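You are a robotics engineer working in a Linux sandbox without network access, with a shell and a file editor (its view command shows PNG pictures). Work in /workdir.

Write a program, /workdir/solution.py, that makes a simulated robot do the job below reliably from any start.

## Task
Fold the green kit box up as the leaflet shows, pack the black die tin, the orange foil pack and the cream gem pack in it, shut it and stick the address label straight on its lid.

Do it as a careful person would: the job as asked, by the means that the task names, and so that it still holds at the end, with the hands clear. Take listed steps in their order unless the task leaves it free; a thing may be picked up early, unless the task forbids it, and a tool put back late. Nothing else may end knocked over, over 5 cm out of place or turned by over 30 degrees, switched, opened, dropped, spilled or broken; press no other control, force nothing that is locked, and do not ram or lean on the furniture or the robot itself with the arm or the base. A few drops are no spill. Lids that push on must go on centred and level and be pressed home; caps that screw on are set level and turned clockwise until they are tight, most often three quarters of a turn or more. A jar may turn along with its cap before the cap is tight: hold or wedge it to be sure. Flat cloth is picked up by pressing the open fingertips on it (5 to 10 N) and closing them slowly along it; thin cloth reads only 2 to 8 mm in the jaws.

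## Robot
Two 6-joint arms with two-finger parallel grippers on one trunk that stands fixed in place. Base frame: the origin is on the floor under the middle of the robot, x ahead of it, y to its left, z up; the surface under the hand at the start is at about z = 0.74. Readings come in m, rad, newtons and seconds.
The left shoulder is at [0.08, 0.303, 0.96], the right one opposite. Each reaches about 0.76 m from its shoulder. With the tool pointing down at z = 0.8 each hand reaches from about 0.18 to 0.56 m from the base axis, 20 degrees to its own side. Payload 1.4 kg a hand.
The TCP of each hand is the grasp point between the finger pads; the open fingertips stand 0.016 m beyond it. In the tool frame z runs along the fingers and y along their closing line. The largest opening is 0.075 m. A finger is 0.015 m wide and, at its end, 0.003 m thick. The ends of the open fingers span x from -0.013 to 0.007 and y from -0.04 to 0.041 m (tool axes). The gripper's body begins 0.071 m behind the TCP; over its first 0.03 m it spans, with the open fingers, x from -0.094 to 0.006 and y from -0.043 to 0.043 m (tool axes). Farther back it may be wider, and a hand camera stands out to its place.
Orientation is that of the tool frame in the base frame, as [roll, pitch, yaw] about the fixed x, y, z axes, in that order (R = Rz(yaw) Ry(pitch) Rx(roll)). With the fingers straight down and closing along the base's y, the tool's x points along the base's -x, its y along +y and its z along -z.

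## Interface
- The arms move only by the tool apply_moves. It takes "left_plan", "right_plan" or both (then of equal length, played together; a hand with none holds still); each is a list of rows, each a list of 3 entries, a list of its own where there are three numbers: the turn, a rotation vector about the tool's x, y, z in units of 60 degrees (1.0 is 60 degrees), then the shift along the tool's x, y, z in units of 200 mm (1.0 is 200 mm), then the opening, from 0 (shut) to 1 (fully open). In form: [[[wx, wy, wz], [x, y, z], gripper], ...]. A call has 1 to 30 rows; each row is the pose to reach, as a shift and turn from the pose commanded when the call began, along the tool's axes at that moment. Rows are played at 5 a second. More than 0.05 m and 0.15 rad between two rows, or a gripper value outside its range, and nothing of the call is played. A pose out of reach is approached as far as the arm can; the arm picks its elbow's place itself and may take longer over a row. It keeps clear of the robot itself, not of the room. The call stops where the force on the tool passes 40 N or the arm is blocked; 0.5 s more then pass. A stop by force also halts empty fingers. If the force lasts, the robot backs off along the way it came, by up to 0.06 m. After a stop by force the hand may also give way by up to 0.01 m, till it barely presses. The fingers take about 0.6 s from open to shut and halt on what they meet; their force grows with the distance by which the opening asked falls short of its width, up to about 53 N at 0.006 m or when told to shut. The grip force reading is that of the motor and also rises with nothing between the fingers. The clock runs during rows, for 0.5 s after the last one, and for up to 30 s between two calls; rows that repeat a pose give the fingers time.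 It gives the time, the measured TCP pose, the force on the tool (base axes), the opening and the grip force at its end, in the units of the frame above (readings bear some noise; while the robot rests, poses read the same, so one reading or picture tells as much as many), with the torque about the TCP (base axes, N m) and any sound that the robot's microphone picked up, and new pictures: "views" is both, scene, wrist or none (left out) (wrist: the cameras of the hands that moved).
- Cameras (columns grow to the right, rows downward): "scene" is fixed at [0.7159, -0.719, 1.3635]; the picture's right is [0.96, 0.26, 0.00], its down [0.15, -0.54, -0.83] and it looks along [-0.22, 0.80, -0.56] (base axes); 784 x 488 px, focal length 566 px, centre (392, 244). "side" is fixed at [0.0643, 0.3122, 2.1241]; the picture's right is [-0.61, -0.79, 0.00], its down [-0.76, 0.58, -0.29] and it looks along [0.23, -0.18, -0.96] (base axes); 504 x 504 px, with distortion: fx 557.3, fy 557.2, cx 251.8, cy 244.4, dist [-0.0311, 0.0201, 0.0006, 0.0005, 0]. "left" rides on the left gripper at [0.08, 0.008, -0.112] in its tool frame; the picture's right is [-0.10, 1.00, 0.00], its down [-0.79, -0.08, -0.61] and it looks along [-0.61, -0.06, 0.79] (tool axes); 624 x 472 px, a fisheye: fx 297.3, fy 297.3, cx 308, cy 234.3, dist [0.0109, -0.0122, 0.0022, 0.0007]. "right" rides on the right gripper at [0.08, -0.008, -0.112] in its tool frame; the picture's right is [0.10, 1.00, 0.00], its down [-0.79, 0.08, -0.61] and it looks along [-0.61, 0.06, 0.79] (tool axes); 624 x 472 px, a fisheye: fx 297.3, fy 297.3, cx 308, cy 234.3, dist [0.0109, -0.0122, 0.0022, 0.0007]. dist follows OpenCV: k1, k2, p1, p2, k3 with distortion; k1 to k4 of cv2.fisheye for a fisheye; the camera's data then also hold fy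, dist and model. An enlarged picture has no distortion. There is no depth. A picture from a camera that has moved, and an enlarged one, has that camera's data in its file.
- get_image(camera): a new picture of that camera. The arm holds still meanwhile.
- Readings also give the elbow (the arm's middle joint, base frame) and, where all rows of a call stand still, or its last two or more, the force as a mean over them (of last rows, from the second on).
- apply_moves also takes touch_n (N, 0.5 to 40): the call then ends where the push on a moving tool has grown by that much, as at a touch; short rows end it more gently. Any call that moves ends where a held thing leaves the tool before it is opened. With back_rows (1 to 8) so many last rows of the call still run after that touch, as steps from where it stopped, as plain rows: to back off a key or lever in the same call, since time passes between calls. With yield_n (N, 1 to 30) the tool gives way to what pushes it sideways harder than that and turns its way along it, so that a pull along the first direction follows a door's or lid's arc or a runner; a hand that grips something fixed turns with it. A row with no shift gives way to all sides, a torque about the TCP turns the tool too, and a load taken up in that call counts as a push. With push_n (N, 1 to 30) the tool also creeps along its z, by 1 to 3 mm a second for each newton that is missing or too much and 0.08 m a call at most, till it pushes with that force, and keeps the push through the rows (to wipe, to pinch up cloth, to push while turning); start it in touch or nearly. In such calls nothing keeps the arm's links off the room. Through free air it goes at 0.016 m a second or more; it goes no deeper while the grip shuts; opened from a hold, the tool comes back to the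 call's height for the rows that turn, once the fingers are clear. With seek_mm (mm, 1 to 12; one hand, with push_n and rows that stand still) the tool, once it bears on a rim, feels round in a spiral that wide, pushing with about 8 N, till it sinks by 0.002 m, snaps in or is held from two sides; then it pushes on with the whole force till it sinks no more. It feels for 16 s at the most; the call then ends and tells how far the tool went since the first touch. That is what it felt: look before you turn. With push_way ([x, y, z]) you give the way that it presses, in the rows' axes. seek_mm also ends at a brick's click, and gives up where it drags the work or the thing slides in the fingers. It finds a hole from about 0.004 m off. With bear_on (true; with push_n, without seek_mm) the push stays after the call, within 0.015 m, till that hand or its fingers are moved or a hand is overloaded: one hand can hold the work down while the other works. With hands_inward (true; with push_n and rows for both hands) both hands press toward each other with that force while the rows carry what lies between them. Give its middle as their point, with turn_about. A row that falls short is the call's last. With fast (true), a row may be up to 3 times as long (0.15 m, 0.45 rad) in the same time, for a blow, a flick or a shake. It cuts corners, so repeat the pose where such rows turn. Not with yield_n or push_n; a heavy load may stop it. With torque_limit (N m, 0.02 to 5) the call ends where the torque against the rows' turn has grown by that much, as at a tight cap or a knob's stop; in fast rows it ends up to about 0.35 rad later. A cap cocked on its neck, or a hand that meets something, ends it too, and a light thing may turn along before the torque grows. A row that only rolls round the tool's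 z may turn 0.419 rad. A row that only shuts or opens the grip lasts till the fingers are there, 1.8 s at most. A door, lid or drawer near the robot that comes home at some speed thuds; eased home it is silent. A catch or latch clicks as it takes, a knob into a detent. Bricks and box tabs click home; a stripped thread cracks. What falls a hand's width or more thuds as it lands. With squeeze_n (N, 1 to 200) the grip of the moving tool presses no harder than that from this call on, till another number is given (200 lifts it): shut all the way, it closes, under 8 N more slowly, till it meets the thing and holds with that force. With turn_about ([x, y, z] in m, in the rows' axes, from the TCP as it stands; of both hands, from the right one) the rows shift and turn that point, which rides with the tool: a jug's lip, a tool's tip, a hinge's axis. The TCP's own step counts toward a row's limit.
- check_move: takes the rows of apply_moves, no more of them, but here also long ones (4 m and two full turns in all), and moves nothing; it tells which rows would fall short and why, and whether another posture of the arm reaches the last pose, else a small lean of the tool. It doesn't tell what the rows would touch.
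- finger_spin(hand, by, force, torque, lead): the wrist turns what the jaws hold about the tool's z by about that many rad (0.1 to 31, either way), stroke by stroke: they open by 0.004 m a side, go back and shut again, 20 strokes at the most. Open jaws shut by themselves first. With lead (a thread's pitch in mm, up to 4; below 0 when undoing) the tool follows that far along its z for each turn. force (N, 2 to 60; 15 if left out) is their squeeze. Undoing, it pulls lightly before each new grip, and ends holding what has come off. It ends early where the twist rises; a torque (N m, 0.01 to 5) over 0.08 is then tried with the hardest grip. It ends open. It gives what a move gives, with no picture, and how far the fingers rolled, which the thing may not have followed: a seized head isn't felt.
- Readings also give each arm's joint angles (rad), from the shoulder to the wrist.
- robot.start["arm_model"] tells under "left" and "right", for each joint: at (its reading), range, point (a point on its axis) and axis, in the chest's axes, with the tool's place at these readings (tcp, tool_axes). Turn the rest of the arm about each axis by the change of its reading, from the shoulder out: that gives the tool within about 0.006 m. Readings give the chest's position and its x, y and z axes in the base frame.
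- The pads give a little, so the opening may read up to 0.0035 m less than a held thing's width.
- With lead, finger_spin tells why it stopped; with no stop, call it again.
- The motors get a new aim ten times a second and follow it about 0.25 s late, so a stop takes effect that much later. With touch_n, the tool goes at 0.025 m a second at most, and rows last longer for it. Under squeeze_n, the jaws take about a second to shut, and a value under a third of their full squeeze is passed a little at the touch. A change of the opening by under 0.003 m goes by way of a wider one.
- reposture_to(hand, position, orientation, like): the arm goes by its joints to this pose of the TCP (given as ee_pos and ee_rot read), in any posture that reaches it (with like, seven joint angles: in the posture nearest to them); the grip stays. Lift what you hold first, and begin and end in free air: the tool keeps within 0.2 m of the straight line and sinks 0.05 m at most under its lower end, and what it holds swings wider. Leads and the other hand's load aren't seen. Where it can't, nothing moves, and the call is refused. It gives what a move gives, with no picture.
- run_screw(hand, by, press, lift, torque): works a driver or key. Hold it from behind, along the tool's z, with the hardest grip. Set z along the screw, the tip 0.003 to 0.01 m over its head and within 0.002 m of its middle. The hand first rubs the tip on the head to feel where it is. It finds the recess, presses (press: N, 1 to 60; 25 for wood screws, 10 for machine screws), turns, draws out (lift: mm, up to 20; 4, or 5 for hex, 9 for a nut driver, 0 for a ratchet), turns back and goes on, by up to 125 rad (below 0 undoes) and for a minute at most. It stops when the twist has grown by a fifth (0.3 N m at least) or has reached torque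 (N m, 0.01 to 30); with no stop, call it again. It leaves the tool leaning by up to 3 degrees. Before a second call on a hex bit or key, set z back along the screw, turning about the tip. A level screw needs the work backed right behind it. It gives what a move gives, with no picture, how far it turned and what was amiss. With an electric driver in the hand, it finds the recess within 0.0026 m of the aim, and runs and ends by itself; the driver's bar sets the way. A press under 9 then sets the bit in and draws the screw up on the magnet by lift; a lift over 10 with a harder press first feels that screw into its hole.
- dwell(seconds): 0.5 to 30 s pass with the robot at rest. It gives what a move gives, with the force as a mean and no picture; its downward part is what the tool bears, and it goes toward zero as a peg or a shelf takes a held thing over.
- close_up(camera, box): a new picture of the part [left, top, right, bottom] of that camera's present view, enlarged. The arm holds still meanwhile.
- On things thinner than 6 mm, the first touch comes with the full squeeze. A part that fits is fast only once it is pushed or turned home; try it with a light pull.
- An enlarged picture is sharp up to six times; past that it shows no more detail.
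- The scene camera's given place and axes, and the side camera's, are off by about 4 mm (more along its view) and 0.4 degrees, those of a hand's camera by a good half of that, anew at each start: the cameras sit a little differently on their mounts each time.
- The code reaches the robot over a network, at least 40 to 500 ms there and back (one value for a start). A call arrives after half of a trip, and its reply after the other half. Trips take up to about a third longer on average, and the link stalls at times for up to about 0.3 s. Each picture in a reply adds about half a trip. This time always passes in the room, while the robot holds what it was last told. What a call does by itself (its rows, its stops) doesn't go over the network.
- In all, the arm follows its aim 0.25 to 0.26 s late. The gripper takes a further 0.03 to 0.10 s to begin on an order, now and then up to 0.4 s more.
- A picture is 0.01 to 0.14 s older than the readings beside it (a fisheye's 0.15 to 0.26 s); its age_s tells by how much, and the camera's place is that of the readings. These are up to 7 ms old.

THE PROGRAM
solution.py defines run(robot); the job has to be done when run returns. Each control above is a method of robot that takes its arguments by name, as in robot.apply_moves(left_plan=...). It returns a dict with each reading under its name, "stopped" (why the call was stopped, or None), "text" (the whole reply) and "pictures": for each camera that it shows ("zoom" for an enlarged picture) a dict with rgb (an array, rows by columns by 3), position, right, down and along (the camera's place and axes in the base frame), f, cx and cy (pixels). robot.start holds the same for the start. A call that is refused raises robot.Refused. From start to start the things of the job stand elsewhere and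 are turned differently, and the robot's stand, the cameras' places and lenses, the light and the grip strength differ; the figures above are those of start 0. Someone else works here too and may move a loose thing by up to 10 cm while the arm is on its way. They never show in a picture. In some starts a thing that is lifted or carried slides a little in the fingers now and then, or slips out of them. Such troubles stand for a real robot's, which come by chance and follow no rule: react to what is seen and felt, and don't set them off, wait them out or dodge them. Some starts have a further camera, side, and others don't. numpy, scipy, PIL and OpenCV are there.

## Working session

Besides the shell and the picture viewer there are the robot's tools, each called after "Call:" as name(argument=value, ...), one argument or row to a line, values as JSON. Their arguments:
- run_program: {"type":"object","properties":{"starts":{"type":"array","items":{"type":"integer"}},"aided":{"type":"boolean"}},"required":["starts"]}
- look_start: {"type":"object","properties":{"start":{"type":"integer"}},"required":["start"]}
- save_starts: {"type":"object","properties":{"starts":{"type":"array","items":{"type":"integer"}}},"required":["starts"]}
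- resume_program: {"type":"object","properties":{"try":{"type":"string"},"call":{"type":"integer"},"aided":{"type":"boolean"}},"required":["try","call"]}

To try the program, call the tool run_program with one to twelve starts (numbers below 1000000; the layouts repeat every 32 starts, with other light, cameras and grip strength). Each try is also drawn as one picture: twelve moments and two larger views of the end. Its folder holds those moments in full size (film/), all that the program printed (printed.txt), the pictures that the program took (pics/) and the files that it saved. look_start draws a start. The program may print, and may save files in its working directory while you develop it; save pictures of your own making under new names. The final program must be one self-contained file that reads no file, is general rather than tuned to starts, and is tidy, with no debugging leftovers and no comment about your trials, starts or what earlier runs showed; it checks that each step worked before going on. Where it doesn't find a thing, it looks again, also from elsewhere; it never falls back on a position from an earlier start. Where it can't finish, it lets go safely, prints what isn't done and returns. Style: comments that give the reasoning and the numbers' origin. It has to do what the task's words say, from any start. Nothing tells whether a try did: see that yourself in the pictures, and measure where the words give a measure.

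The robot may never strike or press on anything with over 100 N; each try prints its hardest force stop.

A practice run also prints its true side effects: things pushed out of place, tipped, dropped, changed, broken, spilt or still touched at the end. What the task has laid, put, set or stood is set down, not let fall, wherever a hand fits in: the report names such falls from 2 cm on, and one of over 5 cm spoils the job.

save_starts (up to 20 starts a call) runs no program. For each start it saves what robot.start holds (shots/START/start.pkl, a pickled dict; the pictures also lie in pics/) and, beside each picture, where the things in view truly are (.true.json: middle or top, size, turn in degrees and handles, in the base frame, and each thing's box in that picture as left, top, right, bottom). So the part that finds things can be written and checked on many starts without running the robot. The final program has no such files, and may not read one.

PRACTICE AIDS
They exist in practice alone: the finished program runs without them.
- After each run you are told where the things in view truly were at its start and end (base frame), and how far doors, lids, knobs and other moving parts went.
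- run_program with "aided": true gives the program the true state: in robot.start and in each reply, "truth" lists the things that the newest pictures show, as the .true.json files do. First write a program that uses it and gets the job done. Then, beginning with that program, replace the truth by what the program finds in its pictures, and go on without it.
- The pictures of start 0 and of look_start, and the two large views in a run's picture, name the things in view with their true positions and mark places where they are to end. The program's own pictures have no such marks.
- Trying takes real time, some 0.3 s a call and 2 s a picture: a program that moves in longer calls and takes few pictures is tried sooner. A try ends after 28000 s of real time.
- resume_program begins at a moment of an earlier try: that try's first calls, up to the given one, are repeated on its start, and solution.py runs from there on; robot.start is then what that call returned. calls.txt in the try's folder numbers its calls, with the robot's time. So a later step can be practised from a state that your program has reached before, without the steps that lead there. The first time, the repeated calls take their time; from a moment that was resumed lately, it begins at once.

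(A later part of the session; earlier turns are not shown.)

```bash
cd /workdir; cat src/4_job.py
```

```text
# ---------------------------------------------------------------------------- the job

# A crease keeps about 0.6 of what it is bent beyond 10 degrees, so a panel that is to stand
# upright is folded over to 150 or so. It resists with about 1.8 N mm for each mm of its length.
CREASE = 1.8
NEAR = -Y  # toward the robot, in the box's frame
WORK = flat_pose(400, 0, -90)  # about where the box is worked
CELL = 4  # of the map of the table
TRUNK = 110  # the front of the robot's trunk
FEEDER = np.array([120, 118, 75])
LEFT_END = [(-245, y, 0) for y in (-20, 0, 20)]  # where the hands pass the blank's ends
RIGHT_END = [(245, y, 0) for y in (-20, 20, 60)]
LYING = np.array([0, 0, 1, 1, 1, 0])  # the ways in which a thing on the table can move


def aim(frame, place, lean=(0, 0), camera=NEAR, width=0, point=TIP, force=(0, 0, 0)):
    """The goal that puts a point of the tool at a place in a frame.

    The fingers point down, but the wrist leans toward the frame's x and y by the two angles
    of lean. The hand's camera is on the given side, and the jaws close across that way.
    """
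    camera, lean = unit(camera), np.r_[lean, 0]
    across = np.cross(Z, camera)
    turn = (frame[:3, :3] @ rotation(-camera * (lean @ across)) @ rotation(across * (lean @ camera))
            @ np.array([camera, -across, -Z]).T)
    return Goal(pose(turn, carry(frame, place) - turn @ point), width, frame[:3, :3] @ force, point)


def fingertip(camera, way, width, x=0):
    """The end of that finger which lies on the given side."""
    return x, -np.sign(np.cross(Z, camera) @ way) * (width / 2 + 1), TIP[2]


def resistance(angle, span, lever):
    """The force that bends a crease of this length, at a lever; it is elastic up to 10 degrees."""
    return CREASE * span / lever * np.clip(angle / 10, 0, 1)


class Station:
    """The arms and the box, with the moves and looks that all steps use."""

    def __init__(self, robot):
        self.rig, self.box = Rig(robot), kit_box()
        self.left, self.right = self.rig.arms
        self.angles = self.box.angles
        self.label = address_label()

    def go(self, paths, **options):
        self.rig.go(paths, **options)

    def arm(self, side):
        return self.right if side > 0 else self.left

    def at(self, *arguments, **named):
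        return aim(self.box.place, *arguments, **named)

    def panel(self, name, angles):
        """Where a panel lies in the box's frame at the given crease angles."""
        return self.box.folded(angles)[name]

    def miss(self, arm):
        """How far a hand's working point is from its goal, in the box's axes."""
        return (carry(arm.tool, arm.goal.point) - carry(arm.goal.tool, arm.goal.point)) @ self.box.place[:3, :3]

    @staticmethod
    def over(goal, height=110):
        """The goal lifted clear of the walls and the feeder, which stand 75 mm high."""
        return goal.but(force=(0, 0, 0)).shifted(Z * max(0, height - carry(goal.tool, TIP)[2]))

    def travel(self, arm, goal, height=110):
        return [self.over(arm.goal, height), self.over(goal, height), goal]

    def aside(self, arm, x=205, y=-35, z=130):
        """Out of the other hand's way, with the box in view."""
        return aim(pose(WORK[:3, :3], self.box.place[:3, 3]), (arm.side * x, y, z), (arm.side * 10, 0))

    def clears_wall(self, arm, goal):
        centres, radii = arm.balls(goal)
        return (centres[:, 1] + radii).max() < self.wall

    def overlook(self, arm, spot, height=135):
        """A look at a spot of the table, which is to lie between the camera and the fingers.

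        For a far spot the hand leans, since an arm near full stretch is unsteady.
        """
        way = np.r_[spot[:2], 0] - arm.foot
        out, lean = unit(way), np.interp(norm(way), (320, 520), (0, 30))
        for far in np.arange(min(norm(way) + 60, 370 + 3 * lean), 200, -15):
            goal = aim(np.eye(4), arm.foot + out * far + Z * height, -out[:2] * lean, -out)
            if self.clears_wall(arm, goal):
                return goal
            lean = min(30, lean + 5)
        return self.aside(arm)

    def park(self, *arms, **place):
        paths = {}
        for arm in arms:  # the hand turns only once it is out beside the lid
            high, end = self.over(arm.goal), self.aside(arm, **place)
            paths[arm] = [high, high.shifted(0.8 * (carry(end.tool, TIP) - carry(high.tool, TIP))), end]
        self.go(paths, rest=1)
        for arm in arms:
            self.rig.sync(arm)

    def pinch(self, arm, goal, gap=30, height=110, back=35):
        """Slide the open jaws over a panel and shut them on it."""
        wide = goal.but(width=gap)
        self.go({arm: self.travel(arm, wide.backed(back), height) + [wide]})
        self.go({arm: [goal.but(width=0)]}, squeeze_n=200)
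        if not 1 < arm.width < 5:  # 3 mm card reads a little over 2
            raise Blocked(f'the {arm.name} jaws did not shut on card')

    def press(self, arm, goal, force, give=0, **options):
        """Press down at a goal. Each mm of error in height would add 3 N, so feel for it first."""
        self.go({arm: [goal.shifted(Z * 3), goal.but(force=-Z * min(force, 12))]}, step=4, **options)
        felt = carry(arm.tool, goal.point)[2] - carry(goal.tool, goal.point)[2]
        goal = goal.shifted(Z * (np.clip(felt, -6, 6) - give))
        self.go({arm: [goal.but(force=-Z * (force + 12) / 2), goal.but(force=-Z * force)]}, **options)

    def release(self, arm, gap=22, back=45):
        wide = arm.goal.but(width=gap, force=(0, 0, 0))
        self.go({arm: [wide, wide, wide.backed(back)]}, squeeze_n=200)

    def views(self):
        return [self.rig.view(camera) for camera in ('left', 'right', 'scene')]

    def look(self, moved=None):
        """Fit the box to new pictures; moved gives creases that have turned, and about how far."""
        self.track(self.views(), moved or {})

    def rest(self, moved=None):
        self.park(*self.rig.arms)
        self.look(moved)

    def track(self, views, moved):
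        self.angles.update(moved)
        # Panels that lie low keep their angles; standing ones get nudged and creep.
        low = {name: frame[2, 2] > cos(25) and abs(frame[2, 3]) < 60
               for name, frame in self.box.folded(self.angles).items()}
        doubts = {name: 10 if name in moved else 0.3 if low[name] else 3 for name in self.angles}
        # First the place, from the panels that have not moved; then crease by crease outward.
        box, loose = self.box, LYING * (0, 0, 3, 8, 8, 0)
        unknown = [name for name in box.names if name in moved and 'top' not in name]
        steady, before = ~box.riding(unknown), box.place
        share, place = box.fit(views, loose, reaches=(14, 8, 5), only=steady)[0], box.place
        if share < 0.4:  # it has been pushed, or someone has moved it
            box.place = before
            box.search(views, 130, range(-40, 41, 4), 5)
            if box.fit(views, loose, reaches=(14, 8, 5), only=steady)[0] < share:
                box.place = place
        while unknown:
            name = unknown.pop(0)
            if name == 'lid':  # a shut lid shows hardly any edges
                box.outline(views, [{'lid': lid, 'flap': flap} for lid in range(0, 97, 8) for flap in range(0, 106, 15)],
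                            carry(box.frames()[box.names.index('lid')], Y * 130.5), 190)
                doubts.update(lid=3, flap=5)
                unknown = [name for name in unknown if name != 'flap']
                continue
            choices = [{name: angle} for angle in range(-48 if 'ear' in name else -8, 126, 4)]
            if 'inner' in name:  # a wall's top is too narrow to be found, so it bends along
                choices = [{name: angle, name.replace('inner wall', 'wall top'): max(0, angle - 20) * 9 / 7}
                           for angle in np.r_[0:20:4, 20:96:2]]
            expected = {crease: self.angles[crease] for crease in choices[0]}
            box.scan(views, [expected] + choices, box.riding([name]))
        return box.fit(views, loose, doubts, (8, 5, 3, 2))

    def back_off(self):
        """Let go of any card and draw both hands back the way they point."""
        for arm in self.rig.arms:
            if carry(arm.tool, TIP)[2] < 110:
                self.release(arm, max(arm.width, 22), 40)
        self.park(*self.rig.arms)


class Survey(Station):
    """Measuring the arms, mapping the table and bringing the blank to where it is worked."""

    # Looks at the blank, in WORK and mirrored for the left arm: the fingertips' place, the lean
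    # and the camera's side. They span the postures that the folding uses.
    LOOKS = [((200, -60, 200), (10, 0), (0, -1)), ((130, -40, 130), (25, -10), (0, -1)),
             ((150, -20, 130), (50, 0), (0, -1)), ((200, 60, 140), (35, -35), (0, -1)),
             ((120, 0, 150), (20, -25), (0, -1)), ((150, 40, 190), (25, -20), (1, -1)),
             ((130, 30, 150), (50, -25), (1, 0)), ((130, -40, 150), (35, -10), (1, 0)),
             ((140, 0, 170), (8, 0), (1, 0)), ((180, -80, 170), (0, 10), (0, -1)),
             ((240, -20, 190), (10, -10), (-1, -2))]

    def survey(self):
        for _ in range(3):
            views, scenes = [], []
            for k, ((x, y, z), (out, away), (side, ahead)) in enumerate(self.LOOKS):
                self.go({arm: [aim(WORK, (arm.side * x, y, z), (arm.side * out, away),
                                   (arm.side * side, ahead, 0))] for arm in self.rig.arms}, rest=3)
                for arm in self.rig.arms:
                    self.rig.sync(arm)
                views += [self.rig.view(arm.name) for arm in self.rig.arms]
                if k % 5 == 0:
                    scenes.append(self.rig.view('scene'))
            if self.calibrate(views, scenes):
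                self.chart(views)
                # Turned by over 10 degrees, the blank brings a hand's camera too near the trunk for
                # the front wall and the ears. So it is turned only for the steps that need room.
                self.square, self.roomy = self.workplace([-90]), self.workplace([-106, -102, -90, -78, -74])
                self.target = self.roomy
                return
        raise Unfinished('the blank was not seen well enough to measure the arms')

    def calibrate(self, views, scenes):
        """Find the blank, and the arms' errors that make all pictures of it agree."""
        box = self.box
        box.place = flat_pose(420, 0, 0)
        box.search(scenes + views[:6], 240, range(0, 360, 6), 6)
        for rough in (True, False):
            blank, sights = box.place, []
            for view in views:
                view.camera, view.doubt = view.placed(view.arm.errors), np.repeat([3, 15], 3)
                if rough:  # an unmeasured hand may be 6 degrees off, too far for a fit of edges
                    box.search([view], 72, range(-9, 10, 3), 4)
                    view.camera, box.place = blank @ inverse(box.place) @ view.camera, blank
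                share, count, covariance = box.fit([view], np.zeros(6), reaches=(20, 12, 8, 5, 3, 2, 2))
                if share > 0.6 and count > 80:
                    # The joints' friction leaves about 0.1 degree and 0.4 mm unexplained.
                    spread = covariance[6:, 6:] + np.diag(np.repeat([0.1, 0.4], 3) ** 2)
                    sights.append((view, np.linalg.inv(np.linalg.cholesky(spread))))
                box.place = blank
            if any(sum(view.arm is arm for view, _ in sights) < 7 for arm in self.rig.arms):
                return False
            misfit = self.adjust(sights, blank)
        for view in views:
            view.camera = view.placed(view.arm.errors)
        for view in scenes:
            view.doubt = np.repeat([0.5, 6], 3)
        self.rig.scene_error = max((box.fit([view], np.zeros(6))[1], k, inverse(view.given) @ view.camera)
                                   for k, view in enumerate(scenes))[2]
        for arm in self.rig.arms:
            arm.goal = Goal(arm.truth(arm.command), arm.goal.width)
        return misfit < 2.5  # more means that the blank did not lie still

    def adjust(self, sights, blank):
        """Least squares for both arms' errors and the blank's place; gives the misfit left."""
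        sizes = np.r_[ERROR_SIZES, ERROR_SIZES, 10, 30, 30]

        def unpack(x):
            x = x * sizes
            errors = dict(zip(self.rig.arms, x[:-3].reshape(2, -1)))
            return errors, twist(np.r_[0, 0, x[-3:], 0], blank[:3, 3])

        def misses(x):
            errors, moved = unpack(x)
            result = []
            for view, scale in sights:
                seen, told = moved @ view.camera, view.placed(errors[view.arm])
                result.append(scale @ np.r_[rotation_vector(seen[:3, :3] @ told[:3, :3].T),
                                            seen[:3, 3] - told[:3, 3]])
            return np.array(result)

        x, weights = np.zeros(len(sizes)), np.ones(len(sights))
        for stage in range(6):
            miss = misses(x)
            if stage < 3:
                slopes = np.stack([(misses(x + step) - miss) / 0.01 for step in np.eye(len(x)) * 0.01], -1)
            if stage > 1:
                weights = 1 / (1 + (miss ** 2).mean(1) / 4)
            weighted = slopes * weights[:, None, None]
            x -= np.linalg.solve(np.einsum('vij,vik->jk', weighted, slopes) + np.eye(len(x)),
                                 np.einsum('vij,vi->j', weighted, miss) + x)
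        errors, moved = unpack(x)
        for arm in self.rig.arms:
            arm.errors = errors[arm]
        self.box.place = moved @ blank
        return np.percentile(np.sqrt((misses(x) ** 2).mean(1)), 80)

    def chart(self, views):
        """Map how far each spot of the table is from anything on it, and find the loose things."""
        ground = grid(np.arange(0, 860, CELL), np.arange(-680, 860, CELL))
        seen = bare = light = wood = 0
        for view in views:
            colours, sees = view.colours(ground), view.sees(ground)
            plain = sees & is_wood(colours)
            seen, bare = seen + sees, bare + (plain | sees & is_card(colours))
            wood, light = wood + plain, light + plain * colours[..., 1]
        # A tall thing hides other spots from each side, so a spot is free if a third see it so.
        taken = cv2.medianBlur((bare < 0.35 * seen).astype(np.uint8), 5)
        taken[:230 // CELL] = 0  # beyond the table's near edge there is only the robot's trunk
        taken[:TRUNK // CELL] = 1
        inside, outside = (cv2.distanceTransform(part, cv2.DIST_L2, 3) for part in (taken, 1 - taken))
        self.room = (outside - inside) * CELL
        # The room's wall stands at the table's left end.
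        strip = slice(340 // CELL, 560 // CELL)
        self.wall = ground[0, wood[strip].sum(0) > 0.3 * seen[strip].sum(0), 1].max()
        # The floor is wooden too, but darker: the table's near edge is a step in brightness
        # that runs across at least 200 mm of the middle.
        light = np.where(wood > 3, light / np.maximum(wood, 1), np.nan)[:, abs(ground[0, :, 1]) < 400]
        darker, valid = light[:-8] < 0.85 * light[8:], np.isfinite(light[:-8] + light[8:])
        rows = np.flatnonzero((darker.sum(1) > 0.6 * valid.sum(1)) & (darker.sum(1) > 200 / CELL))
        rows = rows[rows < 420 / CELL]
        self.near_edge = rows.max() * CELL + 8 if len(rows) else 0
        self.label.place = flat_pose(450, -380, -90, FEEDER[2])
        self.label.search([view for view in views if view.arm is self.right], 200, range(-88, 90, 4), 4)
        self.feeder = self.label.place

    def clearance(self, points):
        cells = np.clip((points[..., :2] + (0, 680)) / CELL + 0.5, 0, np.array(self.room.shape) - 1)
        return self.room[cells[..., 0].astype(int), cells[..., 1].astype(int)]

    def crowding(self, places, yaw):
        """By how much the blank, at each of these places, lacks 10 mm of room all round."""
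        rim = carry(flat_pose(0, 0, yaw), np.c_[self.box.rim[::2, 1:3], 0 * self.box.rim[::2, 0]])
        return np.maximum(0, 10 - self.clearance(places[:, None] + rim).min(1))

    def feeder_gap(self, points):
        """How far points are from the feeder, whose middle is 38 mm beyond the label's."""
        return norm(np.maximum(0, abs(carry(inverse(self.feeder), points)[..., :2] - (0, 38)) - FEEDER[:2] / 2))

    def workplace(self, yaws):
        """Where the blank is best folded: in reach, with room for the hands at both its ends."""
        places = grid(np.arange(365, 421, 5), np.arange(-120, 121, 5)).reshape(-1, 3)

        def cost(yaw):
            def spots(points):
                return places[:, None] + carry(flat_pose(0, 0, yaw), points)

            # A finger stands 15 mm beyond the left end, beside the low board. At the right end the
            # whole hand has to pass the feeder. Wherever a finger presses, there must be table.
            room = self.clearance(spots(LEFT_END)).min(1)
            gap = self.feeder_gap(spots(RIGHT_END)).min(1)
            nearest = spots([(0, -78, 0), (-250, -10, 0), (250, -10, 0)])[..., 0].min(1)
            lacks = np.maximum(0, [22 - room, 55 - gap, 105 - gap, self.near_edge - nearest, 375 - places[:, 0]])
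            return (self.crowding(places, yaw) + (2, 2, 0.2, 2, 1.5) @ lacks + 3 * abs(yaw + 90)
                    + ((places[:, 0] - 388) / 15) ** 2 + ((places[:, 1] + 10) / 40) ** 2)

        turn, place = divmod(np.argmin([cost(yaw) for yaw in yaws]), len(places))
        return flat_pose(*places[place, :2], yaws[turn])

    def place_blank(self):
        """Turn the blank's lid away from the robot, at each stage where there is most room."""
        places = grid(np.arange(330, 531, 10), np.arange(-160, 161, 10)).reshape(-1, 3)
        for attempt in range(24):
            here, yaw = self.box.place[:3, 3], yaw_of(self.box.place)
            turn, goal = wrap(yaw_of(self.target) - yaw), self.target[:3, 3]
            if abs(turn) < 3 and abs(goal - here)[:2].max() < 6:
                return
            if abs(turn) > 25:
                cost = sum(self.crowding(places, yaw + ahead)
                           for ahead in np.linspace(0, np.clip(turn, -45, 45), 5))
                goal = places[(cost + 0.1 * norm(places - here) + 0.1 * norm(places - goal)).argmin()]
                if norm(goal - here) > 35 and attempt < 14:  # first make room for the turn
                    turn = 0
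            shift = (goal - here) * min(1, 50 / max(norm(goal - here), 1))
            # The tips slip on the card about as much as the card does on the table.
            self.drag(np.clip(2 * turn, -60, 60), 1.9 * shift)
            self.find_blank(yaw + np.clip(turn, -30, 30), here + shift)
        raise Unfinished('the blank could not be turned to face the robot')

    def drag(self, turn, shift):
        """Press two fingertips on the blank's flat side walls and slide them."""
        middle = pose(WORK[:3, :3], carry(self.box.place, Y * 10))
        shift = WORK[:3, :3].T @ shift
        lean = np.interp(middle[0, 3], (330, 430), (10, -12))  # keeps the cameras off the trunk
        radius = 135 if self.angles['front wall'] > 30 else 115  # clear of any standing ears

        def spot(arm, part):
            return rotation(Z * turn * (part - 0.5)) @ X * arm.side * radius + shift * part

        def at(arm, part, z, down=0, pull=0):
            way = unit(spot(arm, part + 0.01) - spot(arm, part))
            return aim(middle, spot(arm, part) + Z * z, (arm.side * 20, lean), force=way * pull - Z * down)

        arms = self.rig.arms
        with suppress(Blocked):  # the next look tells how far the blank has come
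            self.go({arm: self.travel(arm, at(arm, 0, 14), 60) for arm in arms})
            self.go({arm: [at(arm, 0, 3), at(arm, 0, 2, 8)] for arm in arms}, step=6)
            self.go({arm: [at(arm, part, 2, 8, 5) for part in np.linspace(0, 1, 7)] + [at(arm, 1, 3, 3)]
                     for arm in arms}, step=15)
        self.go({arm: [self.over(arm.goal, 25), aim(WORK, (arm.side * 150, -20, 150), (arm.side * 10, 0))]
                 for arm in arms}, rest=1)
        for arm in arms:
            self.rig.sync(arm)

    def find_blank(self, yaw, place):
        views = [self.rig.view(arm.name) for arm in self.rig.arms]
        self.box.place = flat_pose(*place[:2], yaw)
        self.box.search(views, 160, range(-44, 45, 4), 5)
        self.track(views, {})
```

```bash
cd /workdir; cat src/5_fold.py
```

```text
GRIP_Y = {1: -12, -1: -16}  # where each side wall is taken, clear of the other hand and the lid


class Folding(Survey):
    """From the flat blank to an open tray with both side walls locked."""

    def until(self, name, least, step, tries=3):
        """Repeat a step till the pictures show this crease bent by more than so much."""
        for _ in range(tries):
            if self.angles[name] > least:
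                return
            try:
                self.recentre()
                step()
            except Blocked:
                self.back_off()
                self.look({crease: angle for crease, angle in self.angles.items()
                           if crease == name or 'ear' in crease and self.box.panels[crease][0] == name})
        if self.angles[name] <= least:
            raise Unfinished(f'the {name} stays at {self.angles[name]:.0f} degrees and needs over {least}')

    def recentre(self):
        """Bring the box back if it has strayed further than the steps themselves nudge it."""
        off = difference(self.target, self.box.place)
        if norm(off[3:]) < 25 and norm(off[:3]) < 10:
            return
        if self.angles['back wall'] < 30:
            self.place_blank()
        elif self.angles['lid'] < 30:
            self.hold_front(self.right)
            self.slide_box()

    def prise(self, arm, hinge, out, length, camera, to, pitch=0, squeeze=12, down=24):
        """Lift a flat panel's edge off the table, where no fingertip gets under it.

        One fingertip stands on the crease, the other grips the free edge, and the hand rolls.
        """
        def at(roll, gap, width, z=0, force=0, shift=0):
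            lean = out * (np.degrees(3 / gap) - roll) + camera * pitch
            return self.at(hinge + out * (length - gap + shift) + Z * (3 + z), lean[:2], camera, width,
                           fingertip(camera, -out, gap, min(pitch, 6)), -Z * force)

        def pressing(width, force):  # both fingertips share the force
            goal = at(0, gap, width, 0, force, 3)
            return goal.but(point=goal.point * (1, 0, 1))

        gap = min(JAWS, length + 7)
        self.go({arm: self.travel(arm, at(0, gap, gap, 14, shift=3))})
        self.go({arm: [at(0, gap, gap, shift=3), pressing(gap, down / 2), pressing(gap, down)]}, step=7)
        self.go({arm: [pressing(length - 8, down)]}, squeeze_n=squeeze)
        gap = arm.width
        self.go({arm: [at(roll, gap, length - 8, 0, down) for roll in np.linspace(0, to, int(to / 6) + 2)]})
        self.go({arm: [at(to, gap, JAWS, 0, 5), at(to, gap, JAWS, 10), at(to / 2, gap, JAWS, 70)]},
                squeeze_n=200)

    def hold_down(self, arm, x, y, lean=0):
        """Press on the blank, whose friction on the table then keeps it in place."""
        def at(z, force=0):
            return self.at((x, y, z), (arm.side * 21, lean), force=-Z * force)

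        self.go({arm: self.travel(arm, at(16))})
        self.go({arm: [at(4), at(3, 12), at(2, 25)]}, step=6)

    def fold_over(self, arm, hinge, out, length, span, camera, start, to, leans, wedge=0, firm=0, dwell=0):
        """Get a fingertip under a prised panel and push it along its arc, far past upright.

        Leans gives the hand's lean at 0, 60 and 120 degrees.
        """
        reach = length - 15

        def at(angle, radius, z=0, extra=0, inward=0, push=1):
            along, ahead = out * cos(angle) + Z * sin(angle), Z * cos(angle) - out * sin(angle)
            behind = np.interp(angle, (0, 40, 90), (0, 4, 8))  # where the finger's side bears
            lean = [np.interp(angle, (0, 60, 120), part) for part in zip(*leans)]
            force = ahead * (push * resistance(angle - start * (start > 50), span, radius) + extra)
            return self.at(hinge + along * radius - ahead * behind + Z * (1.5 + z), lean, camera,
                           force=force - along * inward)

        if start > 50:  # it already stands
            first = start - 20
            self.go({arm: self.travel(arm, at(first, reach))})
        else:
            first, z = 0, 2 if wedge else 1
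            self.go({arm: self.travel(arm, at(0, length + 8, 15))})
            self.go({arm: [at(0, length + 6, z), at(0, length - 8, z, inward=wedge)]}, step=6)
        self.go({arm: [at(angle, np.interp(angle, (10, 55), (length - 9, reach)),
                          inward=np.interp(angle, (25, 50), (wedge, 0)))
                       for angle in np.linspace(first, to - firm, 12)[1:]]})
        if firm:
            self.go({arm: [at(to, reach, extra=firm)]}, step=4)
        self.rig.wait(dwell)  # a crease that is held bent for some seconds keeps more
        self.go({arm: [at(angle, reach, push=0) for angle in np.linspace(to - 15, 65, 4)]
                 + [at(65, reach, 55, push=0)]})

    def fold_till(self, name, least, fold, to):
        """Fold a panel over again and again, further each time, till it rests at that angle."""
        def step():
            nonlocal to
            fold(to)
            if self.angles[name] > least - 20:
                to += np.clip(least - self.angles[name], 0, 10)

        self.until(name, least, step, 5)

    def prise_sides(self):
        """While all else is flat and out of the way, lift the edges that are needed later."""
        for side in (1, -1):
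            arm, out = self.arm(side), side * X
            wall, ear = sided(side, 'inner wall'), sided(side, 'back ear')

            def lift_wall():
                self.prise(arm, out * 174.1, out, 67.1, NEAR, 42)
                self.rest({wall: 14})

            def lift_ear():
                self.prise(arm, out * 95 + Y * 90, out, 57.4, NEAR, 36, pitch=25)
                self.rest({ear: 12})

            self.until(wall, 11, lift_wall)
            self.until(ear, 8, lift_ear)

    def raise_front_wall(self):
        arm, hinge = self.left, np.array([-40, -61.5, 0])

        def lift():
            begun = self.angles['front wall'] > 3  # this long crease is stiff, so it takes two goes
            self.prise(arm, hinge, NEAR, 69.4, -X, 36 if begun else 24, 10, 14, 21)
            self.rest({'front wall': 12 if begun else 5})

        def fold(to):
            self.until('front wall', 10, lift, 5)
            self.hold_down(self.right, 55, 30)
            # From 134 degrees on its ears meet the table and bend back, which takes 10 N more.
            self.fold_over(arm, hinge, NEAR, 69.4, 190, -X, self.angles['front wall'], to,
                           ((-15, -5), (-20, -15), (-25, -15)), wedge=4, firm=10, dwell=6)
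            self.park(self.right)
            self.park(self.left, y=55)  # from its usual place a hand sees this wall edge-on
            self.look({'front wall': 87, 'left front ear': -20, 'right front ear': -20})

        self.target = self.square
        # If it leaned out further, its ears would stand too high for the side walls to roll over.
        self.fold_till('front wall', 84, fold, 159)

    def turn_in_ears(self):
        """An ear under 84 degrees hangs over its side wall and keeps that from coming up."""
        for turn_in, name, sides, to in ((self.turn_front_ear, 'front ear', (-1, 1), 156),
                                         (self.turn_back_ear, 'back ear', (1, -1), 162)):
            for side in sides:
                self.fold_till(sided(side, name), 84, lambda angle: turn_in(side, angle), to)

    def turn_front_ear(self, side, to):
        """The wall is soft from its folding, so the other hand holds it upright."""
        arm, holder = self.arm(side), self.arm(-side)
        upright = min(self.angles['front wall'], 89)
        slope, wall = upright - 90, self.panel('front wall', {'front wall': upright})
        start = self.angles[sided(side, 'front ear')]

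        def at(angle, push=1, clear=0):
            along, ahead = side * X * cos(angle) + Z * sin(angle), Z * cos(angle) - side * X * sin(angle)
            behind = clear + np.interp(angle, (0, 60, 90, 160), (20, 14, 5, 8))
            return self.at(carry(wall, (side * 95, -103.5, 1.5) + along * 43 - ahead * behind),
                           (side * np.interp(angle, (0, 90), (10, 22)), slope),
                           force=wall[:3, :3] @ ahead * push * resistance(angle - start, 63, 43))

        self.pinch(holder, self.at(carry(wall, (-side * 62, -103.5, 1.5)), (-side * 30, slope), -side * X))
        self.go({arm: self.travel(arm, at(start, 0, 8))})
        self.go({arm: [at(angle) for angle in np.linspace(start, to, 14)]})
        self.go({arm: [at(angle, 0) for angle in np.linspace(to - 15, 70, 4)] + [at(70, 0, 110)]})
        self.release(holder)
        self.rest({sided(side, 'front ear'): 87})

    def turn_back_ear(self, side, to):
        """Done before the back wall goes up: the standing ears are then its handles."""
        ear = sided(side, 'back ear')
        self.hold_down(self.arm(-side), -side * 42, 28)
        self.fold_over(self.arm(side), side * X * 95 + Y * 90, side * X, 57.4, 63, NEAR, self.angles[ear], to,
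                       [(side * lean, 0) for lean in (42, 35, 25)], dwell=3)
        self.rest({ear: 87})

    def on_ear(self, arm, angle, lag, ear=90, ahead=0, down=0):
        """A hold on a back ear, with the hand leaning by lag less than the wall has risen."""
        along, up = (94, 28) if arm is self.right else (101, 27)
        wall = self.panel('back wall', {'back wall': angle})
        spot = carry(wall, (arm.side * (95 + up * cos(ear)), along, 1.5 + up * sin(ear)))
        return self.at(spot, (0, lag - angle), force=unit(np.cross(X, spot - Y * 61.5)) * ahead - Z * down)

    def take_ear(self, arm, most, height):
        """Pinch a back ear, with as much lag as is in reach; gives that lag."""
        angle, ear = self.angles['back wall'], self.angles[sided(arm.side, 'back ear')]
        for lag in min(most, angle + 14) - np.arange(0, 36, 2):
            goal = self.on_ear(arm, angle, lag, (ear + 90) / 2)
            if arm.reaches(goal, goal.backed(35)):
                break
        self.pinch(arm, goal, 38, height)
        return lag

    def turn_back_wall(self, arm, lag, start, to):
        """The pads alone would slip round, so a push along the arc does part of the turning."""
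        self.go({arm: [self.on_ear(arm, angle, lag, 90, np.interp(angle, (55, 85), (3.5, 2)),
                                   np.interp(angle, (20, 45), (1, 7)))
                       for angle in np.linspace(start, to, 8)]})

    def raise_back_wall(self):
        """Turn the wall by its ears, with the hand turning as the wall does.

        A hand's camera meets the front wall at 44 degrees of lean, or at 57 once the back wall is
        upright, so the hands take turns. One always holds the blank, or the lid would tip it over.
        The left one keeps its hold, since the ears do not let this crease be folded over.
        """
        left, right = self.rig.arms
        for _ in range(5):
            low, lag = self.angles['back wall'] < 30, None
            with suppress(Blocked):
                if low:
                    self.start_back_wall()
                lag = self.take_ear(left, 43, 140)
            with suppress(Blocked):
                if low:
                    self.release(right, back=60)
                    self.hold_down(right, 142, -15, -20)
                if lag is not None and self.stand_back_wall(lag):
                    self.go({right: [self.over(right.goal, 30), self.at((220, -30, 110), (10, -20))]})
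                    return
            # Let go, the wall keeps under half of its angle, and a new hold turns it further.
            self.release(left, back=60)
            self.park(left)
            self.look({'back wall': 0.45 * self.angles['back wall'], 'left back ear': 85})
        raise Unfinished('the back wall does not come upright')

    def start_back_wall(self):
        """The right hand takes the wall half way, where the left one can get a hold that goes all the way."""
        start = self.angles['back wall']
        self.hold_down(self.left, -30, -20)
        lag = self.take_ear(self.right, start + 6, 110)
        half = min(45, lag + 43)
        self.turn_back_wall(self.right, lag, start, half)
        self.park(self.left)
        self.look({'back wall': half - 2, 'left back ear': 82})

    def stand_back_wall(self, lag):
        """Over 91 degrees the wall would stand in the inner walls' way; tells if it is just under."""
        start, to = self.angles['back wall'], min(88, lag + 56)
        for _ in range(3):
            self.turn_back_wall(self.left, lag, start, to)
            self.angles['left back ear'] = 90
            self.look({'back wall': min(to, 88)})
            if 85 < self.angles['back wall'] < 90.5:
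                return True
            start, to = to, min(to + 88 - self.angles['back wall'], lag + 58, 98)
            if self.angles['back wall'] + to - start < 85:
                break
        return False

    def hold_front(self, arm, down=10, x=45, up=46, lean=44):
        """Pinch the front wall, set it upright and press the box on the table."""
        def at(angle, force=0):
            spot = carry(self.panel('front wall', {'front wall': angle}), (arm.side * x, -61.5 - up, 1.5))
            return self.at(spot, (arm.side * lean, angle - 90), arm.side * X, force=-Z * force)

        self.pinch(arm, at(self.angles['front wall']))
        self.go({arm: [at(90, down / 2), at(90, down)]})
        self.look({'front wall': 90})

    def on_inner_wall(self, side, angles, far, lean, force, outside=None, pitch=24, y=None):
        """The inner fingertip pushes the inner wall; the outer one, if at all, stands at that x."""
        wall = self.panel(sided(side, 'inner wall'), side_wall(side, *angles))
        spot = carry(wall, (side * (174.1 + far), GRIP_Y[side] if y is None else y, -1.2))
        width = min(JAWS, (outside - side * spot[0]) / cos(lean)) if outside else 0
        return self.at(spot, (side * lean, -pitch), NEAR, width, fingertip(NEAR, -side * X, width, 6), wall[:3, 2] * force)

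    def lift_wall(self, side, lean=32):
        """Stand a side wall up: the shut fingers' back carries its prised edge, then goes behind it."""
        arm, bent = self.arm(side), self.angles[sided(side, 'inner wall')]

        def edge(angles, depth, lean, inward=0, force=0, shift=0, pitch=10):
            wall = self.panel(sided(side, 'inner wall'), side_wall(side, *angles))
            spot = carry(wall, (side * 241.2, GRIP_Y[side], 0)) + shift
            contact = (0, fingertip(NEAR, -side * X, 0)[1] * (2.5 + depth / 7), TIP[2] - depth)
            return self.at(spot, (side * lean, -pitch), NEAR, 0, contact, wall[:3, 2] * force - side * X * inward)

        outer, top = (self.angles[sided(side, name)] for name in ('outer wall', 'wall top'))
        start, press = (outer, top, bent), np.interp(lean, (12, 32), (4.5, 3))
        depth = min(20, (67 * sin(outer + top + bent) + 76 * sin(outer) - 3) / cos(lean))
        self.go({arm: self.travel(arm, edge(start, depth, lean, shift=side * X * 9 + Z * 8))})
        self.go({arm: [edge(start, depth, lean, shift=side * X * 7), edge(start, depth, lean, press)]}, step=6)
        self.go({arm: [edge((max(outer, a), 3, bent + more), max(depth, deep), lean + (32 - lean) * part, press * hard, 1.5,
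                            pitch=10 + 8 * part)
                       for a, more, deep, part, hard in ((5, 3, 0, 0, 1), (13, 5, 15, 0.2, 0.9),
                                                         (24, 5, 20, 0.6, 0.6), (36, 5, 24, 1, 0.3))]
                 + [self.on_inner_wall(side, (a, 3, bent + 5), far, lean, 2)
                    for a, far, lean in ((52, 46, 32), (65, 42, 32), (78, 42, 30), (90, 42, 30))]})
        self.look(side_wall(side, 88, 4, bent + 4))

    def roll_wall(self, side):
        """Roll the inner wall over the ears, till the double wall lies between the open jaws."""
        self.go({self.arm(side): [
            self.on_inner_wall(side, (90, top, inner), far, lean, force, outside, pitch, y)
            for top, inner, far, lean, force, outside, pitch, y in (
                (8, 32, 43, 30, 2, 108, 27, -8), (10, 50, 44, 30, 3.5, 108, 30, -2),
                (12, 63, 45, 30, 3.5, 107, 33, 4), (14, 76, 48, 25, 3.5, 103, 36, 10),
                (14, 91, 50, 18, 3.5, 101, 36, 12), (14, 106, 52, 10, 3.5, 100.5, 36, 12),
                (14, 121, 54, 3, 3.5, 100.5, 36, 12), (14, 136, 54, 0, 3.5, 100.5, 36, 12))]}, step=10)

    def squeeze_wall(self, side):
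        """Shut the jaws low on the double wall and press its tabs home; tells if they clicked.

        Pitched by 36 degrees, the hand bears on the wall's top with its palm. With the jaws over
        10.7 mm apart the tabs stand beside their slots; under 9.4 mm the pads' friction holds all.
        """
        def at(z, width):
            return self.at((side * (99.5 - max(width, 10) / 2), -36, 72 + z), (0, -36), NEAR, width, PALM)

        arm, clicks = self.arm(side), self.rig.clicks
        self.go({arm: [at(11, 26), at(9, 16), at(9, 8), at(9, 8), at(9, 8)]}, squeeze_n=200)
        for width in (10, 9.5, 10.4, 9, 10):
            self.go({arm: [at(7, 16)]}, rest=1)
            self.go({arm: [at(7, width)]}, rest=2)
            self.press(arm, at(1, width), 27, 1)
            self.go({arm: [arm.goal.but(width=15)]}, rest=2)
            if self.rig.clicks >= clicks + 2:
                self.press(arm, at(0, 15), 27, 1)  # the tabs click a mm or two before they are home
                break
        self.release(arm, 26, 100)
        return self.rig.clicks > clicks

    def lock_wall(self, side, lean=32):
        """Roll a side wall over its ears and click it home, while the other hand keeps its hold."""
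        arm, outer = self.arm(side), sided(side, 'outer wall')
        for _ in range(4):
            with suppress(Blocked):
                self.lift_wall(side, lean)
                if self.angles[outer] > 70:
                    self.roll_wall(side)
                    if self.squeeze_wall(side):
                        break
            self.release(arm, max(arm.width, 26), 60)
            self.park(arm)
            self.look(side_wall(side, 0.5 * self.angles[outer], 0, 20))
        else:
            raise Unfinished(f'the tabs of the {outer} do not click home')
        self.park(arm)
        self.angles.update({sided(side, name): 90 for name in ('front ear', 'back ear')},
                           **side_wall(side, 90, 85, 95))

    def lock_right(self):
        self.target = self.roomy
        self.recentre()
        self.raise_back_wall()
        # Leaning by 32 degrees the hand needs 100 mm beside the blank, by 12 degrees half that.
        gap = self.feeder_gap(carry(self.box.place, RIGHT_END)).min()
        self.lock_wall(1, np.interp(gap, (50, 75, 100), (12, 20, 32)))
        self.release(self.left, back=60)
        self.rest({'front wall': 88, 'back wall': 85})

    def lock_left(self):
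        lack = max(0, 22 - self.clearance(carry(self.square, LEFT_END)).min())
        self.target = self.square @ pose(place=X * lack)
        self.recentre()
        self.hold_front(self.right)
        self.lock_wall(-1)
        # The tray needs less room than the blank, so it can go to the middle.
        self.target = flat_pose(self.target[0, 3], np.clip(self.target[1, 3], -30, 15), -90)
        self.slide_box()

    def slide_box(self):
        """Draw the tray to where it is worked, by the front wall that the right hand holds."""
        self.look()
        here = self.box.place
        hold = self.right.goal.but(tool=self.right.tool, force=(0, 0, 0))
        self.go({self.right: [hold, hold.but(tool=self.target @ inverse(here) @ hold.tool)]}, step=15)
        self.box.place = self.right.tool @ inverse(hold.tool) @ here
        self.box.place = flat_pose(*self.box.place[:2, 3], yaw_of(self.box.place))
        self.release(self.right)
        self.rest()
```

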